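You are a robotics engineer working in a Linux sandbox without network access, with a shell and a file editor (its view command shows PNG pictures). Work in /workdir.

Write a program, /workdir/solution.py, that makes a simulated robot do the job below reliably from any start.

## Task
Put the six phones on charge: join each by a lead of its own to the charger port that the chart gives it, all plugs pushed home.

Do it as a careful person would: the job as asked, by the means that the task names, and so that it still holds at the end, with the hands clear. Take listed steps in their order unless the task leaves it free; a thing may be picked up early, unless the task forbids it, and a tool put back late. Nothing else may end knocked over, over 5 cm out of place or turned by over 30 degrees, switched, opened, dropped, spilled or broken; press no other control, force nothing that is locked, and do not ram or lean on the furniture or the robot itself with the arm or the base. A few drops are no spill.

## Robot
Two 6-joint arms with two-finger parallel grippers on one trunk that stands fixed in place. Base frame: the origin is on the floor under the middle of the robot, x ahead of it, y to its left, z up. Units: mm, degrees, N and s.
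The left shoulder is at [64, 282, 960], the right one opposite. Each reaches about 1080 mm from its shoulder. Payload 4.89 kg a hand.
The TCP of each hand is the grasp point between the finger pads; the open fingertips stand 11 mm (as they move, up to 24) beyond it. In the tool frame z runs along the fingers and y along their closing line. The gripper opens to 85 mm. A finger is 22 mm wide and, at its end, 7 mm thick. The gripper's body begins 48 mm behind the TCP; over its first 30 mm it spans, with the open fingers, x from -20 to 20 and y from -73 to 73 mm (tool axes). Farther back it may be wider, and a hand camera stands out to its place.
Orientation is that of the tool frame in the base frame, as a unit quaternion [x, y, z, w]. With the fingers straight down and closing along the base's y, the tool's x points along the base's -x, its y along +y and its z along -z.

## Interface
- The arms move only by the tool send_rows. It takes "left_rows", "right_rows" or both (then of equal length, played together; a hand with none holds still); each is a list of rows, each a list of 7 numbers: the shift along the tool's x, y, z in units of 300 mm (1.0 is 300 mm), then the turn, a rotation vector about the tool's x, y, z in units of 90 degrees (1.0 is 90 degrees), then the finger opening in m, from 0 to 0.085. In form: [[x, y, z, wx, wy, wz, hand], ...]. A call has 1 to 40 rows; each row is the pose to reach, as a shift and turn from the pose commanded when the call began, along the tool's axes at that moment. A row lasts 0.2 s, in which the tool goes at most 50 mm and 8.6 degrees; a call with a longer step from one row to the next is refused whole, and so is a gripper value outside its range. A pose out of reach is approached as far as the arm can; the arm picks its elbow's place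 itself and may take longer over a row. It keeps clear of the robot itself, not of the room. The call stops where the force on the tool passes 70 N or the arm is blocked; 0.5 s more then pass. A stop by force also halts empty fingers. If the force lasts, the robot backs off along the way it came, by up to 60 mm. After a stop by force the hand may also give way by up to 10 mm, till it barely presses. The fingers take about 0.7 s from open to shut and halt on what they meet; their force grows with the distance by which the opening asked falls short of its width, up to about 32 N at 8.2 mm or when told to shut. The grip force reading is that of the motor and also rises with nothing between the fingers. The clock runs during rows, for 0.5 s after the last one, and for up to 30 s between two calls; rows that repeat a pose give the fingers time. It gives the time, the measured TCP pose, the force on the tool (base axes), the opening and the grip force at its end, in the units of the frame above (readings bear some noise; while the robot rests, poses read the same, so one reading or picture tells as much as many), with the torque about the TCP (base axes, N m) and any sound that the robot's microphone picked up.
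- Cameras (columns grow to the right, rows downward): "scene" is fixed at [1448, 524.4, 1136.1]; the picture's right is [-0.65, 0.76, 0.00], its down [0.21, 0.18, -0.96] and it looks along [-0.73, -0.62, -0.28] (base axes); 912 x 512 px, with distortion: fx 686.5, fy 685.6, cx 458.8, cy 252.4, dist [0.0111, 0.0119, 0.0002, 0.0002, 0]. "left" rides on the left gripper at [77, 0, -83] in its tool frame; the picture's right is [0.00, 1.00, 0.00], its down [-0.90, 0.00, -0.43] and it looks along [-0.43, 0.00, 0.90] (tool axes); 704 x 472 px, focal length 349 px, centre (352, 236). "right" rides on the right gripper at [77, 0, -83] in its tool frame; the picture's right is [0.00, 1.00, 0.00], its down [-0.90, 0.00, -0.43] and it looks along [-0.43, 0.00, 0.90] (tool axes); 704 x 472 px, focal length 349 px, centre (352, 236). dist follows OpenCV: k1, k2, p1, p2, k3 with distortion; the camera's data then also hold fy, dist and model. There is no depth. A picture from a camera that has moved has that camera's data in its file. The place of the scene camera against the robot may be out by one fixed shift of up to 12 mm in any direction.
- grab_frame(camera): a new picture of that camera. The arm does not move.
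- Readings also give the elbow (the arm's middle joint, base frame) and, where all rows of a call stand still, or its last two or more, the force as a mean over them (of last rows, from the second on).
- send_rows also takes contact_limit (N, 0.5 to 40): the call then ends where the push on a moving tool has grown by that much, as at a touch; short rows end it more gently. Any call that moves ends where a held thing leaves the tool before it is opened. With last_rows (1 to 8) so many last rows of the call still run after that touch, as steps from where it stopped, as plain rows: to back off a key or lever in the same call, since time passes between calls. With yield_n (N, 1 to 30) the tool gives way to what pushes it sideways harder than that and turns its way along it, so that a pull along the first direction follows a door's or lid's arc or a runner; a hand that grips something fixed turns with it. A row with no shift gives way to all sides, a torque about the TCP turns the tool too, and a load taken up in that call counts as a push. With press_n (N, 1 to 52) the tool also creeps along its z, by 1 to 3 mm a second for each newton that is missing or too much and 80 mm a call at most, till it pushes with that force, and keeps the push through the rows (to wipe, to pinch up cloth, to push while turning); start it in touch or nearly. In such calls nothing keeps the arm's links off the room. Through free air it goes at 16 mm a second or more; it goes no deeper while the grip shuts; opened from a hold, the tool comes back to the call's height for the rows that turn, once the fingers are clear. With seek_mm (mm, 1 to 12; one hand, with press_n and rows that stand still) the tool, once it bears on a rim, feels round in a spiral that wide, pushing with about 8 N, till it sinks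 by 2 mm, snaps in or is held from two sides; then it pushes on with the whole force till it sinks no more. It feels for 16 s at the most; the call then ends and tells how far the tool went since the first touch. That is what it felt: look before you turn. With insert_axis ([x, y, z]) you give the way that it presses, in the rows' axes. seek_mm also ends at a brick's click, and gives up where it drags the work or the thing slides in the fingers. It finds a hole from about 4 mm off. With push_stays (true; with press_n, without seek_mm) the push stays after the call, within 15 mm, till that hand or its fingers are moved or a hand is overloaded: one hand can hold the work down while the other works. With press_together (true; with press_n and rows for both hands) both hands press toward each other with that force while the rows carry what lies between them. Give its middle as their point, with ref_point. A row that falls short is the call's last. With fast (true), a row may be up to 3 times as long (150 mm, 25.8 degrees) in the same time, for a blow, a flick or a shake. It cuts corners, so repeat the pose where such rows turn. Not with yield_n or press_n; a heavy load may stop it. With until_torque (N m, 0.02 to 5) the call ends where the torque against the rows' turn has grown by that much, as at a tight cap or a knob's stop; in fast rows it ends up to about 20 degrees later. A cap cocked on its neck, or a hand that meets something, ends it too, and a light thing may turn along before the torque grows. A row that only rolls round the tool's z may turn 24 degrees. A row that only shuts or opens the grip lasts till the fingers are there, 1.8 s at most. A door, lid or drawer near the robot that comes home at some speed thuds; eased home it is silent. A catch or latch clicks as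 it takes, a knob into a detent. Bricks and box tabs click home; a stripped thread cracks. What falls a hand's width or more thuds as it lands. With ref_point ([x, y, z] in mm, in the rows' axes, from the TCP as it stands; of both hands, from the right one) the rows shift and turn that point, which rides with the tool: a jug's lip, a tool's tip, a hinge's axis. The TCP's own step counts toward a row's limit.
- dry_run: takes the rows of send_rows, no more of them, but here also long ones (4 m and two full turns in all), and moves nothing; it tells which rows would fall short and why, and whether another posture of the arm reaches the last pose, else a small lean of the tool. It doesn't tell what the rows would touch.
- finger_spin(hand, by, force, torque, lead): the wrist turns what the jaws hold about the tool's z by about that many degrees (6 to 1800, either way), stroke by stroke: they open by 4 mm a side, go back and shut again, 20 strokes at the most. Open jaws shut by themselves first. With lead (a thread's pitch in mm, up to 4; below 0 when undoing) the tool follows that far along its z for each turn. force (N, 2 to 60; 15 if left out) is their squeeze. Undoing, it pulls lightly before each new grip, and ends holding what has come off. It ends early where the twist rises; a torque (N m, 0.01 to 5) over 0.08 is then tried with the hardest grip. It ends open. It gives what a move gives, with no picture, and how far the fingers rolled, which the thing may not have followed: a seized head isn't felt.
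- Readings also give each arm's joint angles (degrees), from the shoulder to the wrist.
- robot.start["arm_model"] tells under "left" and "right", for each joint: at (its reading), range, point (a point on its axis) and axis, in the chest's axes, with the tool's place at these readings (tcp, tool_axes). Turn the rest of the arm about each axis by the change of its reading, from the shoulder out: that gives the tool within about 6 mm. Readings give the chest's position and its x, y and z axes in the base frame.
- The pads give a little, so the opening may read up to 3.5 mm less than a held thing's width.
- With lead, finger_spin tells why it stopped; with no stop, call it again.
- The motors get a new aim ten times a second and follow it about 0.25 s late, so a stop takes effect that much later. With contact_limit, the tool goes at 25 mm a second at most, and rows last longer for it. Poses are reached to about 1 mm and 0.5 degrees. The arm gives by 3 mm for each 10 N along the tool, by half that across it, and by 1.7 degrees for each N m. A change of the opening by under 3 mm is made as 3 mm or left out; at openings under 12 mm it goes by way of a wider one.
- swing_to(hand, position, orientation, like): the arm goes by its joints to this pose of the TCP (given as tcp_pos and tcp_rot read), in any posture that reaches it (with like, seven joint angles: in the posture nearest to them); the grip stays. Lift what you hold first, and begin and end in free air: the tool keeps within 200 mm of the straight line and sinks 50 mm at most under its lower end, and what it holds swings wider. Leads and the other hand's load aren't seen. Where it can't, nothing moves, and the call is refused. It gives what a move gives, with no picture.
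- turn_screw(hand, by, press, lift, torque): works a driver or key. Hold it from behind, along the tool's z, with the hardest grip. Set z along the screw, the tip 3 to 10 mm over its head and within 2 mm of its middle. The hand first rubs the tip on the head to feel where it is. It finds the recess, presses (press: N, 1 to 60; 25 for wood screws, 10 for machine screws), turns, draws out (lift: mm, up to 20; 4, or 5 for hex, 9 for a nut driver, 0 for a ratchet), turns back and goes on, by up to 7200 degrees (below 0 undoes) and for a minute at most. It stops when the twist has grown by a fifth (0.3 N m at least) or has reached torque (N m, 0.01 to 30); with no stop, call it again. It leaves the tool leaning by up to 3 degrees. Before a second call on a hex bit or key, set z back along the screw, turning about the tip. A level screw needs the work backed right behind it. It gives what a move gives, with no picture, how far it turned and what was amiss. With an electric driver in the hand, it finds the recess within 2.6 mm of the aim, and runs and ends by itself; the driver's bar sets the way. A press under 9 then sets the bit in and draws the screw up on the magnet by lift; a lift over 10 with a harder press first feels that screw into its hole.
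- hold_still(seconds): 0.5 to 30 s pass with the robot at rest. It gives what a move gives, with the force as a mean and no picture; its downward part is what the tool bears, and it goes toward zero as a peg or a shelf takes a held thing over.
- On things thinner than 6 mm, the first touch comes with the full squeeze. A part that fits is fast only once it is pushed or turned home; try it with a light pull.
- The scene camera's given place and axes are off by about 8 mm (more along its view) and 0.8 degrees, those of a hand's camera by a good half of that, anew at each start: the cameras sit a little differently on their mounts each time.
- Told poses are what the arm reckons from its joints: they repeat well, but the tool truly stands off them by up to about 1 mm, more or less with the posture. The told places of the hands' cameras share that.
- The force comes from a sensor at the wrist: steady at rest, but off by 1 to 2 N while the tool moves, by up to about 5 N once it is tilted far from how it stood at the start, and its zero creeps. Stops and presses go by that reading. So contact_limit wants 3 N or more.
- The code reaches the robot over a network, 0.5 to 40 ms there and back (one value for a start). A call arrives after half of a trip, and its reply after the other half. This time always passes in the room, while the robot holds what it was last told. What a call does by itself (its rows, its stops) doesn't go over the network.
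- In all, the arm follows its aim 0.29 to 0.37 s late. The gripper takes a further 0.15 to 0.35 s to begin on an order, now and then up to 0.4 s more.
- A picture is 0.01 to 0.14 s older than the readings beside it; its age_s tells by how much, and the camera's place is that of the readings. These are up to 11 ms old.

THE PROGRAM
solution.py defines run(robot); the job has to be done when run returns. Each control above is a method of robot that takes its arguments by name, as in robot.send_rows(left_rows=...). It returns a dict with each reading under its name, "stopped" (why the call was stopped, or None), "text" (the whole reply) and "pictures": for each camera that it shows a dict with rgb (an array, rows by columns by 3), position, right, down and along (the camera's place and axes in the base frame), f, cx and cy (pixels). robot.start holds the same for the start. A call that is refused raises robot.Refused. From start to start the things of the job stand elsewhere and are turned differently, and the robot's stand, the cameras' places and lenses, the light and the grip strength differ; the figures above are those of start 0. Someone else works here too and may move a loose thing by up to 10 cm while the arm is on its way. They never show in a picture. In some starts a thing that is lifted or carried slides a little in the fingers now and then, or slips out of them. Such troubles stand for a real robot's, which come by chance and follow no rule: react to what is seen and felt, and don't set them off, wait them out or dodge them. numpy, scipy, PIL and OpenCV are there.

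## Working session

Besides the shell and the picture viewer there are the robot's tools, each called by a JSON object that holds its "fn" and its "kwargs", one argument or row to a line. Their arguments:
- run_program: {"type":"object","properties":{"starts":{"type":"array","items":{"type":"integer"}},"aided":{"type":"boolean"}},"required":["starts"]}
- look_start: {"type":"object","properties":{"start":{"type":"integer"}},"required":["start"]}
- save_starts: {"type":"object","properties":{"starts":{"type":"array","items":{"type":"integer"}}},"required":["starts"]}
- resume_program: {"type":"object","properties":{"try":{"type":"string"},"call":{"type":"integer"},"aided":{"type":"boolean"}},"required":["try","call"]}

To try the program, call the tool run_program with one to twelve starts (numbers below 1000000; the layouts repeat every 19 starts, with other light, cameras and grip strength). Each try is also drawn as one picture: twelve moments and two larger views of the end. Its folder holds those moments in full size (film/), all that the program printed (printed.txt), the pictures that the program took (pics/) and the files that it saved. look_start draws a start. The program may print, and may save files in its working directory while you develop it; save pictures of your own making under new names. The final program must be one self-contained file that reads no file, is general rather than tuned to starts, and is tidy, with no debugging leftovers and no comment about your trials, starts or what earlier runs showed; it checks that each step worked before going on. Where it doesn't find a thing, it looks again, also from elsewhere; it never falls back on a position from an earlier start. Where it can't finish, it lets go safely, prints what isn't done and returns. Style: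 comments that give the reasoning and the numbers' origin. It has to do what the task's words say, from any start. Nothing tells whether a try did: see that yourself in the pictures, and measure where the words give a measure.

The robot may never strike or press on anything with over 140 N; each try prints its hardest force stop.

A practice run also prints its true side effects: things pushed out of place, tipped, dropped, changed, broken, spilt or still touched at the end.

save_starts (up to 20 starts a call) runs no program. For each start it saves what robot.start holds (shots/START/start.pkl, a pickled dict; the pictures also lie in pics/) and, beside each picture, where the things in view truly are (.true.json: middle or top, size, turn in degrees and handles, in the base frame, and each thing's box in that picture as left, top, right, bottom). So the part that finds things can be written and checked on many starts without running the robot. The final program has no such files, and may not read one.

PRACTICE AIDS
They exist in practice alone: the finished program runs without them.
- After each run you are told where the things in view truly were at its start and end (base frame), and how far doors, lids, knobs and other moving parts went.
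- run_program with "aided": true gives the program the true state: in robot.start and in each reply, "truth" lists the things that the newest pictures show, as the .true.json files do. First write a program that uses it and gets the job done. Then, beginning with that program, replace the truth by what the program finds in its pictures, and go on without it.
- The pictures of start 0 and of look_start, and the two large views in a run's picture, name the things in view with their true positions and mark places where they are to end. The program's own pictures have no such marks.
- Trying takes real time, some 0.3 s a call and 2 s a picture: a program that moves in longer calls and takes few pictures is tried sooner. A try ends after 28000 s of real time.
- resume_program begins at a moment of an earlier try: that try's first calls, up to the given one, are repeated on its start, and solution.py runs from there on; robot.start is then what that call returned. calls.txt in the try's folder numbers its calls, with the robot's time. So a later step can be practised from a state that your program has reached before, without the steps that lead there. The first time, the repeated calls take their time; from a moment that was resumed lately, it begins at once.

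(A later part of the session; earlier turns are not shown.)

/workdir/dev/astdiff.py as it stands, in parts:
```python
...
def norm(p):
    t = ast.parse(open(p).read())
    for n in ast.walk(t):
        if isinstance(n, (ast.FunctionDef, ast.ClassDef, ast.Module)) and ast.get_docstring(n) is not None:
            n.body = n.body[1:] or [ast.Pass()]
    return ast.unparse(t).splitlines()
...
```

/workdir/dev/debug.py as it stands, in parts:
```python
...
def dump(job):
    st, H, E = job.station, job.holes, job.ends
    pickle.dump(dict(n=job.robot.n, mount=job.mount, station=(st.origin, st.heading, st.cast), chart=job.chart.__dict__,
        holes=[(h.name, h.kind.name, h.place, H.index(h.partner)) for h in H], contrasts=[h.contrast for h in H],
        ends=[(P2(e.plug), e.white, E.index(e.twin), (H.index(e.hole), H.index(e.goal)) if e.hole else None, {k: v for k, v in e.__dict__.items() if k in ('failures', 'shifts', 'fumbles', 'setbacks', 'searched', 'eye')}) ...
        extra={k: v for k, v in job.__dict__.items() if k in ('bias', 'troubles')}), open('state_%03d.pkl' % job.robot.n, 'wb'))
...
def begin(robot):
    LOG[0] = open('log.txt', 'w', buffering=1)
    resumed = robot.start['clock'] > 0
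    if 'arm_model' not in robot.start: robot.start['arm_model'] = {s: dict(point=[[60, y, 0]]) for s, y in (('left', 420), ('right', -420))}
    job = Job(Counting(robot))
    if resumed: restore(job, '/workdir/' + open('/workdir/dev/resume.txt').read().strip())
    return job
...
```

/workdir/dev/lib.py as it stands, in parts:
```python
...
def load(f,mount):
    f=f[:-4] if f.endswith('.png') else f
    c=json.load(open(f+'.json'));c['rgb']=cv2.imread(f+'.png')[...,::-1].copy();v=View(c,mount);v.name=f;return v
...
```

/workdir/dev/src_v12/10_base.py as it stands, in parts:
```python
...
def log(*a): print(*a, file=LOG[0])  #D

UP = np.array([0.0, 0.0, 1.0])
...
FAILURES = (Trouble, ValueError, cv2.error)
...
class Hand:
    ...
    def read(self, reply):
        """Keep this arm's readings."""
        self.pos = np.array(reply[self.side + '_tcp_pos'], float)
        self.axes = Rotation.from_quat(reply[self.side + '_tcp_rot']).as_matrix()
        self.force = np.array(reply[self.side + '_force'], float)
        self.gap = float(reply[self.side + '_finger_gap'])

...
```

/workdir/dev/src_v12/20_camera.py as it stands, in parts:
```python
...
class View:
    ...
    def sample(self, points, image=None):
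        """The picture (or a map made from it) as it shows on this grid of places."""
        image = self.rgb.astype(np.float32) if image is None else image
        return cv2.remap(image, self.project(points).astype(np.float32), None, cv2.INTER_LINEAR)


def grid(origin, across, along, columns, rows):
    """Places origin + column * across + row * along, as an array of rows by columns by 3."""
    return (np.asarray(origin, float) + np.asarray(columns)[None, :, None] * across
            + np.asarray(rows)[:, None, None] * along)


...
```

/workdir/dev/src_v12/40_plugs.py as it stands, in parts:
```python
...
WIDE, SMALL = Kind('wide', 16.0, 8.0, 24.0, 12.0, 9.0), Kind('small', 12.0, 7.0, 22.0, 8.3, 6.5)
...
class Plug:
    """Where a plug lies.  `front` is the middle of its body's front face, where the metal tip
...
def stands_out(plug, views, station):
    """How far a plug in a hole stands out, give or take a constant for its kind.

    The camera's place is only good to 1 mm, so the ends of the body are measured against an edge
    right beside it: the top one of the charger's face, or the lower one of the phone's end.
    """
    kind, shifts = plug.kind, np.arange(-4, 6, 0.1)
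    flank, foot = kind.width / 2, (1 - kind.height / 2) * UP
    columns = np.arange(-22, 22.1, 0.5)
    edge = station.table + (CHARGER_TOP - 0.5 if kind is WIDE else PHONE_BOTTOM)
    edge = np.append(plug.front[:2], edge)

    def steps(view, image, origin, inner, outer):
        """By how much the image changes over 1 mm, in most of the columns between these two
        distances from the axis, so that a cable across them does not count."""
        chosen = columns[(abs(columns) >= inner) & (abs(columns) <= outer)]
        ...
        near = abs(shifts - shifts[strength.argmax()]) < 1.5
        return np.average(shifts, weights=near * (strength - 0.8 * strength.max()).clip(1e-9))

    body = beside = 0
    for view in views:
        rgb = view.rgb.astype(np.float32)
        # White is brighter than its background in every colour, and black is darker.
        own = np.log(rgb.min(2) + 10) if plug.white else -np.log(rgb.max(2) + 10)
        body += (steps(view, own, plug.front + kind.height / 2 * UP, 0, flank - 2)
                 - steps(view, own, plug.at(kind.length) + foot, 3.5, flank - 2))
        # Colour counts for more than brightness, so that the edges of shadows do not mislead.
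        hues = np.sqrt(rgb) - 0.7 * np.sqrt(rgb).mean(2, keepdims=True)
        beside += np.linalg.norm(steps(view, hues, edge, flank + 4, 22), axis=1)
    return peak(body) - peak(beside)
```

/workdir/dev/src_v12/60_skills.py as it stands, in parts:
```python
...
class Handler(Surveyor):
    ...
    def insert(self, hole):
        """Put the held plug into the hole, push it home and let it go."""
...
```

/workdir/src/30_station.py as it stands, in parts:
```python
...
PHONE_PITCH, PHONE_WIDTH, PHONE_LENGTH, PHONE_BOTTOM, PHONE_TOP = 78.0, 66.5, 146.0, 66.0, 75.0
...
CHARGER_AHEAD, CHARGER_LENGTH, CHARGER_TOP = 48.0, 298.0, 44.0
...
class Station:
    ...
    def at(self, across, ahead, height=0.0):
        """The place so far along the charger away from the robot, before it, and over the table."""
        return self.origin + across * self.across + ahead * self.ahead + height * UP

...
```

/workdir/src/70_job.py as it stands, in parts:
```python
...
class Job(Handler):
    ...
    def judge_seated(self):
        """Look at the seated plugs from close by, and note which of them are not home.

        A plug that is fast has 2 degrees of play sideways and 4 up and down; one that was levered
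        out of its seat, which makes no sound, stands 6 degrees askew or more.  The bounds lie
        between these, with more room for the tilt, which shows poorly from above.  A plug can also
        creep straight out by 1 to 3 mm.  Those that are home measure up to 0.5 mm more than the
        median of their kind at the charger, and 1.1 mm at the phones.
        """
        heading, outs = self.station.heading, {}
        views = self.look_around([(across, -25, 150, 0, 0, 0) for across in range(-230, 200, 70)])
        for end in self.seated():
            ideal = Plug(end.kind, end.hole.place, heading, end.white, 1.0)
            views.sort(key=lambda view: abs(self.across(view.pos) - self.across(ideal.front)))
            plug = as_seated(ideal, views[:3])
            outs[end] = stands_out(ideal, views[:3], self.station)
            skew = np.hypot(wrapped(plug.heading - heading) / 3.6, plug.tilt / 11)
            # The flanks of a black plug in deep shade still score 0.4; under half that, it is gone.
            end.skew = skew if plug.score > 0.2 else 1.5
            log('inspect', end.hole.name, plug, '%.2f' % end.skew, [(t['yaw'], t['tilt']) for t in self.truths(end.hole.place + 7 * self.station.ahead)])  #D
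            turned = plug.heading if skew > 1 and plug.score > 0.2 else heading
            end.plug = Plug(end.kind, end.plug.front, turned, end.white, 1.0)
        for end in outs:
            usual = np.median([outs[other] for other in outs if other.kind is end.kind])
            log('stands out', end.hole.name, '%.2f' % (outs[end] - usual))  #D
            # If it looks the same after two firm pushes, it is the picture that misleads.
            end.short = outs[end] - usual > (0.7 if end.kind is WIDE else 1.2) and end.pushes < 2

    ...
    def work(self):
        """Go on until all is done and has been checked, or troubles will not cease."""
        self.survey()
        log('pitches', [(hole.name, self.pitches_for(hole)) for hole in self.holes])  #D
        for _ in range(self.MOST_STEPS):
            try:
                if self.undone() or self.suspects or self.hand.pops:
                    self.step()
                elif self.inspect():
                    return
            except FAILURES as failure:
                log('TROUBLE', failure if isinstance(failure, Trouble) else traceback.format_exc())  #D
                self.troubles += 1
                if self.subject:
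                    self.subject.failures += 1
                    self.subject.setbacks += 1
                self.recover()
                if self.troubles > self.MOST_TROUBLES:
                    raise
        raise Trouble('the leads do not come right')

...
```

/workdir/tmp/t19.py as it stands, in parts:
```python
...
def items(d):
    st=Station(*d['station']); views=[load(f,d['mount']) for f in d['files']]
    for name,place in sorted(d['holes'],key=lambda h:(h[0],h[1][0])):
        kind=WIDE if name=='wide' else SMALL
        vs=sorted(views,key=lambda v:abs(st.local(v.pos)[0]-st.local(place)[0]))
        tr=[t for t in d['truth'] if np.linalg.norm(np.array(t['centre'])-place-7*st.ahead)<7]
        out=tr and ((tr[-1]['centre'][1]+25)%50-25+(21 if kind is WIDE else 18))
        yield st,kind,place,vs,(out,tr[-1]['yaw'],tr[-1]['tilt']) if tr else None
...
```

```bash
cd /workdir && cp tmp/insp.pkl tmp/insp_47.pkl && python - <<'E'
import pickle
D=pickle.load(open('tmp/insp_old.pkl','rb'))+pickle.load(open('tmp/insp_47.pkl','rb'))
pickle.dump(D,open('tmp/insp.pkl','wb')); print(len(D))
E
cat > tmp/t27.py <<'E'
"""profiles of front, rear and beside edges -> tmp/prof.pkl"""
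exec(open('/workdir/tmp/t19.py').read().split("if __name__=='__main__':\n    rows")[0])
from multiprocessing import Pool
cv2.setNumThreads(1)
shifts=np.arange(-4,6,.1); columns=np.arange(-22,22.1,.5)
def prof(plug,views,station):
    kind=plug.kind; flank,foot=kind.width/2,(1-kind.height/2)*UP
    edge=np.append(plug.front[:2],station.table+(CHARGER_TOP-.5 if kind is WIDE else PHONE_BOTTOM))
    def steps(view,image,origin,inner,outer):
        chosen=columns[(abs(columns)>=inner)&(abs(columns)<=outer)]
        behind,before=(view.sample(grid(origin,station.across,station.ahead,chosen,shifts+side),image) for side in (-.5,.5))
        return np.median(before-behind,1)
    o=dict(front=[],rear=[],beside=[],corner=[],toprear=[])
    for view in views:
        rgb=view.rgb.astype(np.float32); own=np.log(rgb.min(2)+10) if plug.white else -np.log(rgb.max(2)+10)
        o['front'].append(steps(view,own,plug.front+kind.height/2*UP,0,flank-2))
        o['rear'].append(-steps(view,own,plug.at(kind.length)+foot,3.5,flank-2))
        o['toprear'].append(-steps(view,own,plug.at(kind.length)-foot,3.5,flank-2))
        hues=np.sqrt(rgb)-.7*np.sqrt(rgb).mean(2,keepdims=True)
        o['beside'].append(np.linalg.norm(steps(view,hues,edge,flank+4,22),axis=1))
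    return {k:np.array(v) for k,v in o.items()}
def one(i):
    its=list(items(D[i])); br=[]
    for st,kind,place,vs,t in its:
        g=grid(place+kind.height/2*UP,st.across,st.ahead,np.arange(-3,3,.5),np.arange(4,18,.5))
        br.append(np.median(vs[0].sample(g)))
    B=np.array(br).reshape(2,6); W=(B>(B.max(1,keepdims=True)+B.min(1,keepdims=True))/2.3).ravel()
    return [dict(prof(Plug(kind,place,st.heading,W[k],1.0),vs[:3],st),white=W[k],t=t,run=D[i]['run'],rel=[(v.pos-place) for v in vs[:3]]) for k,(st,kind,place,vs,t) in enumerate(its)]
if __name__=='__main__':
    with Pool(4) as p: R=p.map(one,range(len(D)))
    pickle.dump(R,open('/workdir/tmp/prof.pkl','wb'))
E
python tmp/t27.py; cat > tmp/t28.py <<'E'
import pickle,numpy as np
R=pickle.load(open('/workdir/tmp/prof.pkl','rb')); shifts=np.arange(-4,6,.1)
def peak(s):
    near=abs(shifts-shifts[s.argmax()])<1.5
    return np.average(shifts,weights=near*(s-.8*s.max()).clip(1e-9))
print(np.round(R[0][8]['rel']))
for i,row in enumerate(R):
    w=row[6:]
    b=np.array([peak(x['beside'].sum(0)) for x in w])
    f=np.array([peak(x['front'].sum(0)) for x in w])-b; r=np.array([peak(x['rear'].sum(0)) for x in w])-b
    f-=np.median(f); r-=np.median(r)
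    print('%2d'%i,w[0]['run'][4:].ljust(10),' | '.join('%4.1f %4.1f%s%s'%(f[k],r[k],'bw'[int(w[k]['white'])],' ' if not w[k]['t'] else '_.:!#'[int(w[k]['t'][0])]) for k in range(6)))
E
python tmp/t28.py
```

```text
56
[[  5.  55. 216.]
 [-65.  56. 215.]
 [ 74.  55. 217.]]
 0 start190    0.0  0.0w_ | -0.4 -0.6b  | -0.4 -0.7b_ |  0.2 -0.0b. |  0.2  0.2w. | -0.0  0.0w_
 1 start193    0.2  0.4w_ | -0.2 -0.1b  | -4.0 -0.1b_ | -0.2 -0.1b. |  0.2  0.1w. |  0.2  0.5w_
 2 start193    0.1  0.3w_ | -0.2 -0.3b  | -3.9 -0.3b_ | -0.1 -0.3b. |  0.1  0.5w_ |  0.1  0.3w_
 3 start198    0.0  0.1w_ | -0.2 -0.5b  | -0.4 -0.7b_ |  0.3  0.1b. |  0.1 -0.0w. | -0.0  0.0w_
 4 start202    0.3  0.2w_ | -0.3 -0.2b  | -0.2 -0.2b_ | -0.3 -0.4b_ |  0.6  1.4w. |  0.2  0.2w_
 5 start206    0.3  0.4w_ | -0.1 -0.2b  | -0.2 -0.4b_ | -0.1 -0.3b_ |  0.2  0.2w_ |  0.1  0.3w_
 6 start207    0.3  0.4w_ | -0.2 -0.1b  | -0.2 -0.1b_ |  0.3  0.1w_ | -0.2 -0.1b. |  0.2  0.4w.
 7 start210    0.3  0.2w_ | -0.3 -0.3b  | -0.2 -0.1b_ | -0.2 -0.3b. |  0.2  0.2w. |  0.2  0.1w.
 8 start211    1.9  0.2w_ | -1.9 -0.2b  | -1.8 -0.1b_ | -1.8 -0.3b_ |  1.8  0.1w. |  1.9  0.3w_
 9 start212    0.2  0.1w_ | -0.2 -0.1b  | -0.3 -0.2b_ | -0.2 -0.1b_ |  0.3  0.3w. |  0.2  0.2w_
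10 start213    0.2  0.2w_ | -0.2 -0.1b  | -0.1 -0.1b_ | -0.2 -0.2b_ |  0.1  0.3w_ |  0.1  0.1w_
11 start214    0.2  0.3w_ | -0.2 -0.3b  | -0.2 -0.3b_ | -0.2 -0.2b_ |  0.2  0.3w. |  0.2  0.2w_
12 start215    0.3  0.5w_ | -0.2 -0.3b  | -0.2 -0.3b_ | -0.2 -0.3b_ |  0.2  0.3w_ |  0.4  0.6w.
13 start218    0.2  0.3w_ | -0.1 -0.4b  | -0.1 -0.3b_ | -0.1 -0.3b_ |  0.2  0.3w. |  0.1  0.3w_
14 start219    1.9  0.0w. | -1.9 -0.3b  | -2.0 -0.0b. | -2.0 -0.4b_ |  2.0  0.2w. |  2.1  0.1w.
15 start219   -0.0  0.0w. | -3.9 -0.3b  |  0.0 -0.0b. | -3.9 -0.4b_ |  0.0  0.2w. |  0.0  0.0w.
16 start219    2.0 -0.0w. | -2.0 -0.4b  | -2.0  0.0b. | -1.9 -0.4b_ |  1.9  0.0w_ |  2.0  0.1w.
17 start220    0.1  0.2w_ |  0.2  0.1b  | -0.4 -0.3b_ | -3.9 -0.4b_ |  0.1  0.2w. | -0.1 -0.1w_
18 start221    2.1  0.5w_ | -2.0 -0.0b  | -2.0  0.0b_ | -2.0 -0.1b_ |  2.0 -0.1w. |  2.1  0.3w.
19 start223    0.1  0.2w_ | -0.1 -0.2b  | -4.0 -0.2b_ | -0.1 -0.2b_ |  0.2  0.4w. |  0.2  0.3w_
20 start224    0.2  0.2w_ | -0.1 -0.2b  | -0.3 -0.3b_ | -0.2 -0.3b_ |  0.1  0.3w_ |  0.2  0.2w_
21 start224    0.2  0.2w_ | -0.1 -0.2b  | -0.4 -0.3b_ | -0.3 -0.2b_ |  0.1  0.2w_ |  0.1  0.3w_
22 start16     0.2  0.0w_ | -0.1 -0.1b  | -0.3 -0.0b_ | -3.6 -0.1b_ |  0.2  0.2w_ |  0.1  0.4w_
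23 start5      0.2  0.3w_ | -0.2 -0.4b  | -0.3 -0.4b_ | -0.2 -0.2b_ |  0.2  0.3w_ |  0.2  0.2w_
24 start5      0.2  0.6w_ | -0.1 -0.1b  | -4.0 -0.0b_ | -0.2  0.0b_ |  0.4 -0.3w_ |  0.1  0.4w_
25 start5      0.2  0.4w_ | -0.1 -0.1b  | -0.2 -0.2b_ | -0.2 -0.2b_ |  0.2  0.4w_ |  0.1  0.1w_
26 start8      1.8  0.2w_ | -1.8 -0.2b  | -1.9 -0.2b_ | -1.8 -0.3b. |  4.1  1.2w! |  1.8  0.2w_
27 start8      0.4  0.2w_ | -3.3 -0.2b  | -0.2 -0.2b_ | -3.2 -0.2b. |  0.3  0.4w_ |  0.2  0.2w_
28 start236    0.3  0.1w_ | -0.2 -0.1b  | -0.4 -0.3b_ | -0.4 -0.3b_ |  0.3  0.2w. |  0.2  0.1w_
29 start238    0.2  0.4w_ | -0.2 -0.1b  | -0.1 -0.1b_ | -0.3 -0.2b_ |  0.2  0.4w. |  0.1  0.1w_
30 start245    0.1  0.3w_ | -0.1 -0.2b  | -0.2 -0.2b_ |  0.2  0.2w_ | -0.2 -0.3b_ |  0.2  0.4w_
31 start247    0.2  0.2w_ | -0.2 -0.2b  | -0.2 -0.3b_ | -0.2 -0.2b_ |  0.2  0.2w. |  0.2  0.3w_
32 start3000   0.3  0.2w  | -0.2 -0.3b  | -0.2 -0.2b  |  0.3  0.2w  | -3.7 -0.2b  |  0.2  0.2w 
33 start3001   0.1  0.4w  | -0.2 -0.2b  | -0.1 -0.2b  | -0.2 -0.2b  |  0.5  0.2w  |  0.3  0.4w 
34 start3002   0.3  0.2w  | -0.3 -0.2b  | -0.2 -0.3b  | -3.9 -0.3b  |  0.2  0.4w  |  0.9  1.3w 
35 start3003   0.2  0.3w  | -0.2 -0.4b  | -0.2 -0.4b  | -0.1 -0.2b  |  0.3  0.2w  |  0.1  0.4w 
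36 start3004   0.2  0.2w  | -0.2 -0.2b  | -0.1 -0.2b  | -0.2 -0.3b  |  0.1  0.3w  |  0.2  0.3w 
37 start3005   0.2  0.5w  | -0.2 -0.3b  | -0.2 -0.3b  | -0.1 -0.2b  |  0.1  0.2w  |  0.2  0.5w 
38 start3006   0.2  0.2w  | -0.2 -0.2b  | -0.3 -0.2b  | -0.3 -0.2b  |  0.2  0.3w  |  0.2  0.2w 
39 start3007   0.2  0.2w  | -0.2 -0.3b  | -0.1 -0.2b  | -0.2 -0.2b  |  0.1  0.3w  |  0.2  0.2w 
40 start3008   0.2  0.3w  | -0.2 -0.3b  | -0.1 -0.3b  | -3.6 -0.2b  |  0.1  0.4w  |  0.1  0.2w 
41 start3009   0.2  0.2w  | -0.2 -0.3b  | -0.4 -0.3b  | -3.4 -0.2b  |  0.3  0.4w  |  0.2  0.2w 
42 start3010   0.1  0.2w  | -0.3 -0.4b  | -4.0 -0.2b  | -0.1 -0.3b  |  0.2  0.5w  |  0.1  0.3w 
43 start3011   0.3  0.3w  | -3.6 -0.2b  | -0.2 -0.3b  | -0.2 -0.3b  |  0.3  0.3w  |  0.2  0.2w 
44 start3012   0.3  0.4w  | -0.1 -0.2b  | -0.2 -0.1b  | -0.3 -0.3b  |  0.1  0.3w  |  0.2  0.1w 
45 start3013   0.2  0.1w  | -3.6 -0.1b  | -0.2 -0.2b  | -3.6 -0.1b  |  0.3  1.3w  |  0.2  0.2w 
46 start3014   0.2  0.3w  | -0.1 -0.3b  | -0.2 -0.3b  | -3.8 -0.1b  |  0.3  0.1w  |  0.1  0.3w 
47 start3015   0.1  0.2w  | -0.3 -0.3b  | -0.1 -0.2b  | -0.1 -0.3b  |  0.1  0.3w  |  0.3  0.6w 
48 start3016   0.2  0.3w  | -0.2 -0.3b  | -0.2 -0.2b  | -0.2 -0.3b  |  0.2  0.3w  |  0.2  0.2w 
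49 start3017   0.3  0.1w  | -0.2 -0.2b  | -0.3 -0.1b  | -0.6 -0.3b  |  0.2  0.2w  |  0.7  0.8w 
50 start3018   0.2  0.3w  | -0.2 -0.3b  | -3.7 -0.2b  | -0.2 -0.3b  |  0.2  0.2w  |  0.2  0.2w 
51 start3019   0.2  0.3w  | -0.2 -0.2b  | -0.1 -0.3b  |  0.1  0.2w  | -0.2 -0.3b  |  0.1  0.2w 
52 start3020   0.2  0.3w  | -0.2 -0.0b  | -0.3 -0.0b  | -0.2 -0.2b  |  0.5  0.0w  |  0.4  0.5w 
53 start3021   0.3  0.4w  | -0.1 -0.2b  | -4.1 -0.3b  | -4.2 -0.2b  |  0.2  0.2w  |  0.1  0.4w 
54 start3022   2.0  0.2w  | -1.9 -0.1b  | -1.9 -0.2b  | -1.9 -0.0b  |  2.2  0.3w  |  1.9  0.0w 
55 start3023   0.4  0.4w  | -3.6 -0.2b  | -0.1 -0.1b  | -3.6 -0.1b  |  0.2  0.1w  |  0.1  0.3w 
```

```bash
cd /workdir && cat > tmp/t29.py <<'E'
exec(open('/workdir/tmp/t28.py').read().split("print(np.round")[0])
for name,sl in (('small',slice(0,6)),('wide',slice(6,12))):
  for label,fn in (('both',lambda x:x['front']+x['rear']),('rear',lambda x:x['rear']),('rear+.3front',lambda x:x['rear']+.3*x['front']),('front',lambda x:x['front'])):
   for nv in (1,3):
    A=np.array([[peak(fn(x)[:nv].sum(0))-peak(x['beside'][:nv].sum(0)) for x in row[sl]] for row in R]); W=np.array([[x['white'] for x in row[sl]] for row in R])
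    off=np.median(A[W])-np.median(A[~W]); A=A-off*W; A-=np.median(A,1,keepdims=True)
    print(name,label,nv,'off %.2f'%off,'w',np.sort(A[W])[[0,2,8,-20,-10,-7,-6,-5,-4,-3,-2,-1]].round(1),'b',np.sort(A[~W])[[0,2,8,-20,-10,-5,-4,-3,-2,-1]].round(1))
print()
for i,row in enumerate(R):
    w=row[:6]
    b=np.array([peak(x['beside'].sum(0)) for x in w])
    f=np.array([peak(x['front'].sum(0)) for x in w])-b; r=np.array([peak(x['rear'].sum(0)) for x in w])-b
    f-=np.median(f); r-=np.median(r)
    print('%2d'%i,w[0]['run'][4:].ljust(10),' | '.join('%4.1f %4.1f%s%s'%(f[k],r[k],'bw'[int(w[k]['white'])],' ' if not w[k]['t'] else '_.:!#'[int(w[k]['t'][0])]) for k in range(6)))
E
python tmp/t29.py
```

```text
small both 1 off -0.68 w [-3.1 -0.9 -0.7  0.4  0.6  0.6  0.6  0.7  0.7  0.7  0.9  7.3] b [-5.1 -4.9 -2.6  0.7  0.9  1.1  1.1  1.1  1.2  1.2]
small both 3 off -0.54 w [-1.  -0.9 -0.4  0.4  0.5  0.5  0.5  0.6  0.6  0.6  0.6  7.1] b [-1.4 -1.2 -0.8  0.5  0.6  0.7  0.7  0.7  0.7  0.8]
small rear 1 off 0.09 w [-4.6 -2.7 -0.5  0.3  0.7  0.8  2.5  3.3  6.8  7.   7.2  7.6] b [-8.9 -4.2 -3.9  3.8  6.3  6.5  6.5  6.7  6.8  6.9]
small rear 3 off 0.10 w [-3.3 -2.4 -0.7  0.5  1.4  5.   5.6  5.7  7.2  7.2  7.3  7.5] b [-4.2 -4.1 -3.9  0.5  4.1  5.4  5.7  5.8  5.8  5.9]
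small rear+.3front 1 off 0.22 w [-1.2 -0.9 -0.4  0.3  0.6  0.8  0.8  0.8  0.9  7.1  7.6  8. ] b [-4.6 -4.1 -3.9  1.5  3.   6.4  6.5  6.5  6.7  6.9]
small rear+.3front 3 off 0.48 w [-3.2 -0.7 -0.6  0.5  0.6  0.7  1.3  6.2  7.   7.   7.1  7.8] b [-4.2 -4.1 -3.8  0.4  0.5  0.8  0.9  0.9  0.9  1.1]
small front 1 off -0.59 w [-0.9 -0.8 -0.6  0.4  0.6  0.6  0.6  0.7  0.7  0.7  0.7  0.8] b [-0.6 -0.6 -0.5  0.5  0.7  0.7  0.8  0.8  0.9  0.9]
small front 3 off -0.55 w [-0.7 -0.6 -0.4  0.3  0.4  0.5  0.5  0.5  0.5  0.6  0.7  0.7] b [-1.  -0.9 -0.5  0.4  0.5  0.6  0.6  0.7  0.7  1. ]
wide both 1 off 0.36 w [-1.6 -1.3 -0.2  0.2  0.6  1.1  1.3  1.4  1.4  1.5  2.8  3. ] b [-1.7 -1.4 -0.4  0.2  0.9  2.6  2.6  2.9  3.   3.1]
wide both 3 off 0.42 w [-0.3 -0.2 -0.2  0.1  0.2  0.2  0.3  0.3  0.5  0.7  0.7  2.7] b [-0.4 -0.2 -0.2  0.1  0.2  0.3  0.3  0.4  0.7  0.8]
wide rear 1 off 0.42 w [-1.8 -1.6 -0.5  0.2  0.9  1.4  1.4  1.5  1.5  1.8  3.   3.1] b [-2.2 -1.4 -0.3  0.2  0.6  2.9  2.9  2.9  3.3  3.3]
wide rear 3 off 0.49 w [-0.8 -0.4 -0.2  0.1  0.2  0.3  0.4  0.6  0.9  1.   1.1  1.1] b [-0.3 -0.2 -0.1  0.1  0.1  0.3  0.4  0.4  0.4  0.6]
wide rear+.3front 1 off 0.52 w [-1.8 -1.5 -0.2  0.2  0.7  1.3  1.5  1.5  1.5  1.7  3.   3. ] b [-1.6 -1.3 -0.3  0.2  1.2  2.8  2.8  2.8  3.2  3.5]
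wide rear+.3front 3 off 0.57 w [-0.3 -0.2 -0.1  0.1  0.2  0.3  0.3  0.3  0.8  0.9  0.9  1. ] b [-0.3 -0.2 -0.2  0.1  0.2  0.3  0.3  0.3  0.4  1. ]
wide front 1 off 0.34 w [-1.5 -1.4 -0.1  0.2  1.5  1.6  1.7  1.7  2.   2.   3.   3.2] b [-3.9 -3.8 -3.4  0.1  0.8  2.8  2.8  3.1  3.1  3.1]
wide front 3 off 0.42 w [-0.2 -0.1 -0.1  0.5  1.8  1.8  1.8  1.9  1.9  1.9  2.   3.8] b [-4.  -3.8 -3.6  0.1  0.1  0.2  0.4  0.5  0.6  0.6]

 0 start190    0.1 -4.0b  | -0.1 -0.0w_ |  0.3  0.0w_ | -0.1 -0.4b_ |  0.0  0.2w_ | -0.0  4.8b_
 1 start193    0.2 -0.2b  | -0.6 -0.0w_ | -0.2  0.0w_ |  0.8  0.2b_ | -0.7  0.0w_ |  0.4 -4.3b_
 2 start193    0.1 -0.4b  | -0.6 -0.2w_ | -0.1  0.2w_ |  0.8  0.4b_ | -0.5  0.7w_ |  0.6 -4.1b_
 3 start198    0.1 -0.2b  | -0.3 -0.2w_ | -0.1 -0.2w_ |  0.7  0.5b_ | -0.3  0.2w_ |  0.5  0.2b_
 4 start202   -0.0 -0.5b  | -0.2  0.0w_ | -0.0 -0.0w_ |  0.3  0.6b_ |  0.0  0.5w_ |  0.1 -0.2b_
 5 start206    0.1 -0.4b  | -0.6  0.1w_ | -0.1 -0.1w_ |  0.4  0.3b_ | -0.4  0.5w_ |  0.5 -0.1b_
 6 start207   -0.0 -0.0b  | -0.2 -0.1w_ |  0.0 -0.2b_ |  0.7  0.4b_ | -0.4  0.0w_ |  0.0  0.7w_
 7 start210    0.1 -0.1b  | -0.1  0.2w_ |  0.2 -0.2w_ | -0.1 -0.2b_ | -0.2  7.5w_ |  0.4  0.1b_
 8 start211    0.1 -0.4b  | -0.5 -0.2w_ | -0.1 -0.1w_ |  1.0  0.3b_ | -0.4  7.3w_ |  0.9  0.1b_
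 9 start212   -0.0 -1.4b  |  0.0  0.2w_ |  0.1 -0.1w_ | -0.6 -0.4b_ | -0.1  0.1w_ |  0.3  5.6b_
10 start213    0.0 -1.9b  | -0.3  5.8w_ | -0.0 -2.0w_ |  0.3 -1.8b_ | -0.4  5.0w_ |  0.4  1.8b_
11 start214   -0.2 -3.9b  | -0.2 -0.2w_ |  0.2  0.1w_ |  0.3  0.0b_ | -0.2 -0.0w_ |  0.3  0.2b_
12 start215    0.2  0.0b  | -0.4 -0.2w_ | -0.2 -0.0w_ |  0.7  0.2b_ | -0.2  0.3w_ |  0.5 -3.7b_
13 start218   -0.0 -0.1b  | -0.2 -0.0w_ |  0.0  0.1w_ |  0.6  0.6b_ | -0.5 -0.1w_ |  0.3  0.0b_
14 start219   -0.0  5.7b  | -1.1 -0.3w_ |  0.0 -1.8w_ |  0.5  0.3b_ | -1.1  0.3w_ |  0.2 -0.4b_
15 start219    0.2  4.2b  | -0.8 -0.7w_ | -0.2 -0.1w_ |  0.9  0.1b_ | -0.5  0.1w_ |  0.6 -0.5b_
16 start219    0.3  4.4b  | -1.0 -0.7w_ | -0.3  0.1w_ |  0.8 -0.1b_ | -0.5  0.4w_ |  0.5 -0.7b_
17 start220   -0.1 -4.1b  | -0.3 -0.1w_ |  0.1  0.2w_ |  0.4  0.0b_ | -0.1  0.5w_ |  0.6 -0.0b_
18 start221    0.3 -3.7b  | -0.6 -0.1w_ | -0.3  0.1w_ |  0.6  0.3b_ | -0.6  0.1w_ |  0.6 -0.1b_
19 start223    0.2 -4.0b  | -0.6 -0.1w_ | -0.2  0.1w_ |  0.6  0.2b_ | -0.7 -0.2w_ |  0.3  5.8b_
20 start224   -0.1 -0.1b  | -0.3 -0.1w_ |  0.1 -0.0w_ |  0.4  0.2b_ | -0.4  0.0w_ |  0.4  0.3b_
21 start224   -0.0 -0.2b  | -0.3 -0.2w_ |  0.0 -0.0w_ |  0.2  0.0b_ | -0.2  0.0w_ |  0.4  0.2b_
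22 start16     0.0 -3.8b  | -0.2 -0.1w_ | -0.0  0.4w_ |  0.3  0.1b_ | -0.3  0.4w_ |  0.5 -0.4b_
23 start5      0.0  3.8b  | -0.2 -0.2w_ |  0.2  0.1w_ | -0.5 -0.6b_ | -0.0 -0.0w_ |  0.3  0.0b_
24 start5     -0.0 -1.9b  | -0.0 -0.1w_ |  0.5  0.5w_ |  0.0  0.1b_ | -0.0  0.3w_ |  0.1 -0.1b_
25 start5      0.0 -0.6b  | -0.0 -0.1w_ |  0.4  0.5w_ |  0.2  0.1b_ | -0.0  0.3w_ | -0.7 -1.1b_
26 start8      0.0 -3.8b  | -0.5 -0.1w_ | -0.0  0.1w_ |  0.7  0.3b_ | -0.7  0.1w_ |  0.4 -0.2b_
27 start8      0.1 -3.8b  | -0.6 -0.2w_ | -0.1  0.2w_ |  0.7  0.2b_ | -0.3  0.9w_ |  0.4 -0.2b_
28 start236    0.0 -3.3b  | -0.5  5.6w_ | -0.0 -2.4w_ |  0.3 -2.8b_ | -0.4  5.1w_ |  0.5  2.4b_
29 start238   -0.0  0.0b  | -0.3 -0.4w_ |  0.0  0.1w_ |  0.4 -0.0b_ | -0.3  0.2w_ |  0.3 -3.8b_
30 start245    0.1 -0.4b  | -0.3 -0.1w_ | -0.1 -0.5b_ |  0.3  0.1b_ | -0.1  0.6w_ |  0.1  0.8w_
31 start247    0.1 -3.6b  | -0.4 -0.1w_ | -0.1  0.1w_ |  0.7  0.4b_ | -0.4  0.2w_ |  0.5 -0.3b_
32 start3000   0.5 -3.9b  | -0.5 -0.2w  |  0.1 -0.4b  |  0.8  0.2b  | -0.2  0.4w  | -0.1  0.7w 
33 start3001  -0.0 -4.3b  | -0.3  0.0w  |  0.0  0.3w  |  0.1 -0.1b  | -0.4 -0.0w  |  0.3  0.2b 
34 start3002  -0.0 -0.3b  | -0.4  0.0w  |  0.0 -0.1w  |  0.4 -0.0b  | -0.2  0.5w  |  0.3  0.0b 
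35 start3003   0.1 -3.8b  | -0.4 -0.1w  | -0.1 -0.1w  |  0.2  0.1b  | -0.4  0.2w  |  0.2  0.1b 
36 start3004   0.1 -0.2b  | -0.2 -0.1w  | -0.1 -0.3w  |  0.9  0.3b  | -0.3  0.1w  |  0.8  0.2b 
37 start3005   0.2 -0.2b  | -0.3 -0.0w  | -0.2 -0.1w  |  0.4  0.1b  | -0.4  0.0w  |  0.5  0.1b 
38 start3006   0.0 -0.1b  | -0.0 -0.1w  |  0.3  0.1w  | -0.0 -0.3b  | -0.1  0.1w  |  0.5  0.2b 
39 start3007  -0.1 -0.2b  | -0.4 -0.1w  |  0.1  0.0w  |  0.1  0.1b  | -0.4  0.1w  |  0.2 -0.0b 
40 start3008   0.3  4.8b  | -0.6 -0.0w  | -0.3  0.0w  |  1.0  0.7b  | -0.7 -3.3w  |  0.7 -0.3b 
41 start3009   0.1  0.1b  | -0.4 -0.0w  | -0.1  0.0w  |  0.4  0.0b  | -0.6 -0.0w  |  0.3 -3.7b 
42 start3010   0.1 -4.1b  | -0.6 -0.2w  | -0.1  0.2w  |  0.3  0.3b  | -0.6  0.2w  |  0.1 -3.5b 
43 start3011  -0.0 -0.0b  | -0.4 -0.0w  |  0.0  0.2w  |  0.3  0.2b  | -0.6  0.0w  |  0.3 -0.0b 
44 start3012   0.1  0.3b  | -0.1 -2.6w  |  0.3  0.4w  | -0.4 -0.3b  |  0.1  0.6w  | -0.2 -3.8b 
45 start3013  -0.1 -2.5b  | -0.4  1.1w  |  0.1  1.4w  |  0.5  1.5b  | -0.5 -1.1w  |  0.4 -2.4b 
46 start3014  -0.1 -0.7b  | -0.4 -0.0w  |  0.1  0.1w  |  0.5  0.4b  | -0.3  0.0w  |  0.5 -0.1b 
47 start3015   0.2  0.2b  | -0.7 -0.4w  | -0.2 -0.2w  |  0.3 -0.1b  | -0.4  0.1w  |  0.2  5.8b 
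48 start3016  -0.2 -0.1b  |  0.0  0.1w  | -0.0 -0.1w  | -0.2 -0.1b  |  0.0  0.1w  |  0.3  0.1b 
49 start3017   0.1 -0.5b  | -0.1  0.3w  |  0.1  7.4w  |  0.1 -0.2b  | -0.1  0.2w  | -0.6 -4.1b 
50 start3018   0.0 -0.8b  | -0.3 -0.3w  | -0.0 -0.1w  |  0.4  0.1b  | -0.3  7.3w  |  0.5  4.0b 
51 start3019   0.1 -3.7b  | -0.1  0.1w  |  0.1 -0.1b  | -0.1 -0.1b  | -0.1  0.2w  |  0.3  0.8w 
52 start3020   0.0 -2.5b  | -0.0  1.7w  |  0.1  1.4w  | -0.1 -2.5b  | -0.2 -1.4w  |  0.1  1.5b 
53 start3021   0.1 -0.3b  | -0.6  0.1w  | -0.1  0.2w  |  0.3 -0.1b  | -0.5  0.2w  |  0.3 -0.2b 
54 start3022   0.2 -0.5b  | -0.6 -0.1w  | -0.2 -0.2w  |  1.3  0.5b  | -0.6  0.1w  |  0.8  5.3b 
55 start3023   0.2  0.0b  | -0.4 -0.0w  | -0.2 -0.3w  |  0.7  0.3b  | -0.5  0.2w  |  0.5 -3.7b 
```

```bash
cd /workdir && python - <<'E'
import sys; sys.path.insert(0,'/workdir/dev'); from ed import *
def rep(p,old,new):
    s=open(p).read(); assert s.count(old)==1,(p,old); open(p,'w').write(s.replace(old,new))
P='src/40_plugs.py'; J='src/70_job.py'
rep(P,"""    right beside it: the top one of the charger's face, or the lower one of the phone's end.
    \"\"\"
    kind, shifts = plug.kind, np.arange(-4, 6, 0.1)
""","""    right beside it: the top one of the charger's face, or the lower one of the phone's end.  At
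    the charger the bright tip shows in the gap and masks the front end, so that counts for less.
    Of plugs that are home, white reads 0.55 mm more than black there, and less at the phones.
    \"\"\"
    kind, shifts = plug.kind, np.arange(-4, 6, 0.1)
    front_share, white_excess = (0.3, 0.55) if kind is WIDE else (1.0, -0.55)
""")
rep(P,"""        body += (steps(view, own, plug.front + kind.height / 2 * UP, 0, flank - 2)
""","""        body += (front_share * steps(view, own, plug.front + kind.height / 2 * UP, 0, flank - 2)
""")
rep(P,"    return peak(body) - peak(beside)\n","    return peak(body) - peak(beside) - white_excess * plug.white\n")
rep(J,"""Those that are home measure up to 0.5 mm more than the
        median of their kind at the charger, and 1.1 mm at the phones.""","""Those that are home measure up to 0.4 mm more than the
        median of their kind at the charger, and 0.8 mm at the phones.""")
rep(J,"(0.7 if end.kind is WIDE else 1.2)","(0.55 if end.kind is WIDE else 0.95)")
rep(J,"""        except FAILURES as failure:
            print('Stopped:', failure)""","""        except Exception as failure:  # whatever it is, the hand still has to let go and leave
            print('Stopped:', failure)""")
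E
sh dev/build.sh; python tmp/t26.py | awk '{print}' | head -60; cat dev/debug.py | head -80
```

```text
           teal  pink  white yell  blue  red   p6    p5    p4    p3    p2    p1
start190   -0.2b  0.2w  0.6w -0.5b  0.3w -0.4b  0.0w -0.2b -0.3b  0.3b  0.2w -0.0w [ 1.4 -0.5]
start193   -0.1b -0.4w  0.1w  0.7b -0.4w  0.3b  0.0w -0.0b -0.0b -0.0b  0.3w  0.0w [ 1.6 -0.6]
start193   -0.1b -0.5w  0.1w  0.5b -0.2w  0.2b  0.0w -0.0b -0.1b -0.0b  0.2w  0.1w [ 1.7 -0.6]
start198   -0.1b -0.2w  0.1w  0.1b -0.1w  0.3b  0.0w -0.0b -0.2b  1.0b  0.0w -0.0w [ 1.6 -0.6]
start202   -0.1b  0.1w  0.4w -0.2b  0.3w -0.7b -0.0w  0.0b  0.1b -0.0b  1.0w -0.1w [ 1.4 -0.5]
start206   -0.1b -0.5w  0.2w  0.1b -0.2w  0.4b  0.1w  0.0b -0.1b -0.1b  0.0w -0.0w [ 1.6 -0.6]
start207   -0.5b  0.1w -0.1b  0.1b -0.1w  0.3w -0.0w -0.1b  0.0b -0.0w  0.0b  0.0w [ 1.4 -0.5]
start210   -0.1b  0.1w  0.5w -0.4b  0.1w -0.1b -0.0w -0.1b  0.1b  0.3b  0.0w -0.1w [ 1.5 -0.5]
start211   -0.1b -0.3w  0.0w  0.7b -0.0w  0.4b -0.0w  0.1b  0.0b -0.1b -0.1w  0.0w [ 1.4 -0.5]
start212   -0.3b  0.2w  0.4w -1.2b  0.2w -0.2b -0.0w  0.1b -0.1b  0.1b  0.0w -0.1w [ 1.5 -0.5]
start213   -0.6b  7.1w  0.2w  0.0b -0.1w -0.0b -0.1w  0.1b  0.1b -0.0b  0.0w -0.1w [ 1.5 -0.3]
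start214   -0.7b  0.0w  0.4w  0.0b -0.0w -0.4b -0.0w -0.1b  0.0b  0.1b  0.0w -0.0w [ 1.6 -0.4]
start215   -0.2b -0.1w  0.0w  0.5b -0.0w  0.3b  0.2w -0.1b -0.1b -0.1b  0.1w  0.3w [ 1.6 -0.7]
start218   -0.7b -0.1w  0.2w  0.1b -0.3w  0.2b  0.0w -0.1b -0.0b -0.0b  0.1w  0.0w [ 1.6 -0.5]
start219   -0.1b -1.0w  0.3w  0.1b -0.8w  0.3b -0.0w  0.0b  0.3b -0.1b  0.1w -0.0w [ 1.9 -0.6]
start219    0.1b -0.7w -0.1w  0.6b -0.3w  0.7b -0.1w  0.0b  0.3b -0.0b  0.2w -0.0w [ 1.7 -0.6]
start219    0.2b -0.9w -0.2w  0.4b -0.2w  0.5b  0.0w -0.0b  0.4b -0.0b -0.0w  0.0w [ 1.6 -0.6]
start220   -0.3b -0.1w  0.3w -0.3b  0.1w  0.4b  0.0w  0.3b -0.0b -0.1b  0.0w -0.2w [ 1.6 -0.5]
start221    0.2b -0.4w -0.2w  0.5b -0.3w  0.5b  0.1w -0.0b  0.0b  0.0b -0.3w -0.1w [ 1.6 -0.7]
start223   -0.0b -0.4w  0.0w  0.3b -0.5w  0.2b -0.0w -0.0b  0.0b -0.0b  0.1w  0.0w [ 1.8 -0.6]
start224   -1.0b  0.0w  0.5w  0.3b -0.0w -0.3b -0.0w  0.1b -0.1b  0.0b  0.1w -0.0w [ 1.5 -0.5]
start224   -1.2b  0.0w  0.4w -0.0b  0.1w -0.5b -0.1w  0.1b -0.0b  0.0b -0.0w  0.0w [ 1.5 -0.4]
start16    -0.0b -0.0w  0.1w  0.0b -0.1w  0.5b -0.0w  0.0b  0.1b -0.0b  0.1w -0.0w [ 1.5 -0.5]
start5     -0.4b -0.1w  0.3w -1.4b  0.1w  0.1b  0.1w -0.1b -0.0b -0.1b  0.1w  0.0w [ 1.6 -0.6]
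start5     -0.4b  0.1w  0.6w -0.9b  0.0w -0.0b  0.2w -0.2b -0.1b  0.0b -0.0w  0.1w [ 1.5 -0.7]
start5     -0.2b  0.2w  0.6w -0.1b  0.1w -0.8b  0.1w -0.1b -0.2b -0.1b  0.2w  0.1w [ 1.3 -0.6]
start8     -0.2b -0.2w  0.4w  0.7b -0.3w  0.2b -0.0w  0.0b  0.0b -0.1b  1.0w -0.0w [ 1.4 -0.5]
start8     -0.2b -0.4w  0.1w  0.3b  0.0w -0.0b -0.1w  0.0b  0.0b -0.0b  0.0w -0.1w [ 1.6 -0.5]
start236   -0.0b -0.2w  0.2w -0.2b  0.0w  0.4b  0.0w  0.2b -0.0b -0.1b  0.1w -0.2w [ 1.3 -0.4]
start238   -0.3b -0.1w  0.2w  0.1b -0.1w  0.2b  0.0w  0.1b -0.0b -0.0b  0.1w -0.2w [ 1.7 -0.5]
start245   -0.1b -0.0w -0.3b  0.0b  0.1w  0.2w -0.0w -0.0b  0.1b -0.0w  0.0b  0.1w [ 1.6 -0.5]
start247   -0.1b -0.2w  0.1w  0.5b -0.1w  0.6b  0.0w  0.0b -0.0b  0.1b -0.1w -0.0w [ 1.4 -0.5]
start3000   0.2b -0.4w -0.2b  0.4b -0.0w  0.0w -0.0w -0.0b  0.0b  0.1w  0.0b -0.0w [ 1.5 -0.5]
start3001  -0.0b  0.0w  0.3w  0.0b -0.1w -0.1b -0.0w -0.1b -0.1b  0.0b  0.1w  0.1w [ 1.5 -0.5]
start3002  -0.7b -0.4w  0.3w  0.0b  0.0w -0.0b -0.0w  0.0b -0.1b -0.1b  0.1w  0.9w [ 1.6 -0.5]
start3003  -0.1b -0.1w  0.2w  0.1b -0.1w  0.1b  0.0w -0.1b -0.2b -0.0b  0.0w  0.0w [ 1.6 -0.5]
start3004  -0.3b -0.1w  0.1w  0.6b -0.1w  0.4b  0.0w -0.0b -0.0b -0.0b  0.0w  0.0w [ 1.5 -0.6]
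start3005  -0.0b -0.1w  0.0w  0.1b -0.2w  0.3b  0.1w -0.2b -0.1b -0.0b  0.0w  0.1w [ 1.6 -0.6]
start3006  -0.4b  0.1w  0.5w -0.4b -0.0w  0.0b -0.0w  0.0b  0.0b  0.0b -0.0w -0.0w [ 1.6 -0.6]
start3007  -0.2b  0.0w  0.5w  0.0b -0.0w -0.1b -0.0w -0.1b  0.0b  0.0b  0.1w -0.1w [ 1.5 -0.5]
start3008   0.1b -0.4w -0.1w  0.7b -0.3w  0.5b  0.1w -0.0b -0.1b  0.0b  0.1w -0.0w [ 1.5 -0.7]
start3009   0.1b -0.1w  0.1w  0.3b -0.1w -0.1b -0.0w -0.0b -0.1b  0.1b  0.2w  0.0w [ 1.4 -0.5]
start3010   0.1b -0.2w  0.5w  0.3b -0.2w -0.1b  0.0w -0.2b -0.0b -0.0b  0.2w  0.0w [ 1.5 -0.5]
start3011  -0.8b -0.1w  0.4w  0.1b -0.3w  0.2b  0.1w  0.0b -0.0b -0.0b  0.1w -0.1w [ 1.6 -0.5]
start3012  -0.2b  0.2w  0.6w -0.7b  0.2w -0.9b  0.0w -0.0b  0.2b  0.2b -0.1w -0.2w [ 1.4 -0.4]
start3013  -0.7b  0.0w  0.6w -0.0b -0.0w  0.5b -0.1w  0.0b -0.1b -0.0b  0.8w  0.1w [ 1.3 -0.5]
start3014  -0.2b -0.1w  0.4w -0.0b  0.0w  0.6b  0.0w -0.2b -0.2b  0.1b  0.2w -0.0w [ 1.5 -0.7]
start3015  -0.6b -0.3w  0.2w  0.0b -0.0w  0.3b -0.0w -0.2b -0.0b  0.1b  0.0w  0.3w [ 1.6 -0.7]
start3016  -0.8b  0.1w  0.1w -0.7b  0.1w -0.1b -0.0w -0.1b  0.1b  0.1b  0.0w -0.1w [ 1.8 -0.5]
start3017  -0.1b  0.1w  0.4w -0.1b  0.1w -1.0b  0.0w -0.0b  0.1b -0.2b -0.2w  0.3w [ 1.4 -0.4]
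start3018  -0.2b  0.0w  0.3w -0.0b -0.1w  0.2b  0.0w  0.0b  0.0b -0.0b -0.0w -0.0w [ 1.5 -0.5]
start3019  -0.2b  0.2w -0.2b -0.4b  0.2w  0.5w  0.1w  0.0b -0.1b  0.1w -0.1b -0.0w [ 1.4 -0.6]
start3020  -0.1b  0.3w  0.4w -0.7b  0.1w -0.4b  0.1w -0.0b  0.1b -0.1b -0.2w  0.0w [ 1.4 -0.5]
start3021  -1.4b -0.3w  0.2w  0.2b -0.2w  0.5b  0.1w -0.1b -0.2b -0.0b  0.0w  0.0w [ 1.5 -0.6]
start3022   0.1b -0.5w -0.1w  0.7b -0.3w  0.6b -0.0w  0.0b -0.1b  0.1b  0.1w -0.1w [ 1.5 -0.6]
start3023  -0.0b -0.3w  0.0w  0.2b -0.3w  0.4b  0.1w -0.1b  0.0b  0.0b -0.1w -0.0w [ 1.6 -0.6]


class Counting:
    def __init__(self, robot): self.r, self.n, self.start, self.Refused = robot, 0, robot.start, robot.Refused
    def __getattr__(self, name):
        def call(**kw):
            self.n += 1
            return getattr(self.r, name)(**kw)
        return call
def P2(p): return p and (p.kind.name, p.front, p.heading, p.white, p.score, p.tilt)
def P1(t): return t and Plug(WIDE if t[0] == 'wide' else SMALL, *t[1:])
def dump(job):
    st, H, E = job.station, job.holes, job.ends
    pickle.dump(dict(n=job.robot.n, mount=job.mount, station=(st.origin, st.heading, st.cast), chart=job.chart.__dict__,
        holes=[(h.name, h.kind.name, h.place, H.index(h.partner)) for h in H], contrasts=[h.contrast for h in H],
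        ends=[(P2(e.plug), e.white, E.index(e.twin), (H.index(e.hole), H.index(e.goal)) if e.hole else None, {k: v for k, v in e.__dict__.items() if k in ('failures', 'shifts', 'fumbles', 'setbacks', 'searched', 'eye')}) for e in E],
        extra={k: v for k, v in job.__dict__.items() if k in ('bias', 'troubles')}), open('state_%03d.pkl' % job.robot.n, 'wb'))
def restore(job, path):
    D = pickle.load(open(path, 'rb')); job.mount[:] = D['mount']; job.station = Station(*D['station'][:2]); job.station.cast = D['station'][2]
    job.chart = Chart.__new__(Chart); job.chart.__dict__ = D['chart']; job.__dict__.update(D['extra'])
    H = job.holes = [Hole(name, WIDE if kind == 'wide' else SMALL, place) for name, kind, place, _ in D['holes']]
    for h, d, c in zip(H, D['holes'], D.get('contrasts', [0.3] * 12)): h.partner, h.contrast = H[d[3]], c
    E = job.ends = [End(P1(d[0]), np.array([785, 100, 1110.])) for d in D['ends']]
    for e, d in zip(E, D['ends']):
        e.white, e.twin = d[1], E[d[2]]
        if isinstance(d[4], dict): e.__dict__.update(d[4])
        if d[3] is not None: e.hole, e.goal = (H[d[3]],) * 2 if isinstance(d[3], int) else (H[d[3][0]], H[d[3][1]]); e.hole.end = e
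    job.robot.n = D['n']; job.survey = lambda: None
def peek(job, tag=''):
    job.picture(); hand, hold = job.hand, job.hold
    if hold:
        c = hand.pos + hand.axes @ hold.front + (hold.kind.length - hold.kind.tip_length) / 2 * job.station.ahead
        for t in job.truth:
            if t['name'].startswith(hold.kind.name) and np.linalg.norm(t['centre'] - c) < 14: log('   in hand', tag, t['centre'] - c, (t['yaw'] - 90) % 360, t['tilt'], t['foot_top_z'])
def truths(job, c): return [t for T in job.all_truth for t in T if 'plug' in t['name'] and np.linalg.norm(t['centre'] - c) < 6][-1:]
Job.truths = truths
class Abort(Exception): pass
_step, _picture, _recover = Job.step, Surveyor.picture, Job.recover
def step(self, *a):
    dump(self); log('-- state', self.robot.n); self.n_steps = getattr(self, 'n_steps', 0) + 1
    if self.n_steps > MAX_STEPS: self.picture(); raise Abort
    return _step(self, *a)
def recover(self):
    self.n_troubles = getattr(self, 'n_troubles', 0) + 1
    if self.n_troubles > MAX_TROUBLES: self.picture(); raise Abort
    return _recover(self)
def picture(self):
    view = _picture(self)
    self.all_truth = getattr(self, 'all_truth', [])[-7:] + [self.truth]
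    if self.truth: pickle.dump((self.robot.n, self.truth), open('truth.pkl', 'ab'))
    return view
Job.step, Job.recover, Job.peek, Surveyor.picture = step, recover, peek, picture
MAX_TROUBLES, MAX_STEPS = 18, 60
def begin(robot):
    LOG[0] = open('log.txt', 'w', buffering=1)
    resumed = robot.start['clock'] > 0
    if 'arm_model' not in robot.start: robot.start['arm_model'] = {s: dict(point=[[60, y, 0]]) for s, y in (('left', 420), ('right', -420))}
    job = Job(Counting(robot))
    if resumed: restore(job, '/workdir/' + open('/workdir/dev/resume.txt').read().strip())
    return job
def run(robot):
    job = begin(robot)
    for stage in (job.work, job.withdraw):
        try: stage()
        except FAILURES as trouble: print('Stopped:', trouble)
        except Abort: print('ABORT')
    job.picture()
    print('Not done:', job.shortcomings(), 'troubles', job.troubles, job.hand.pops)
```

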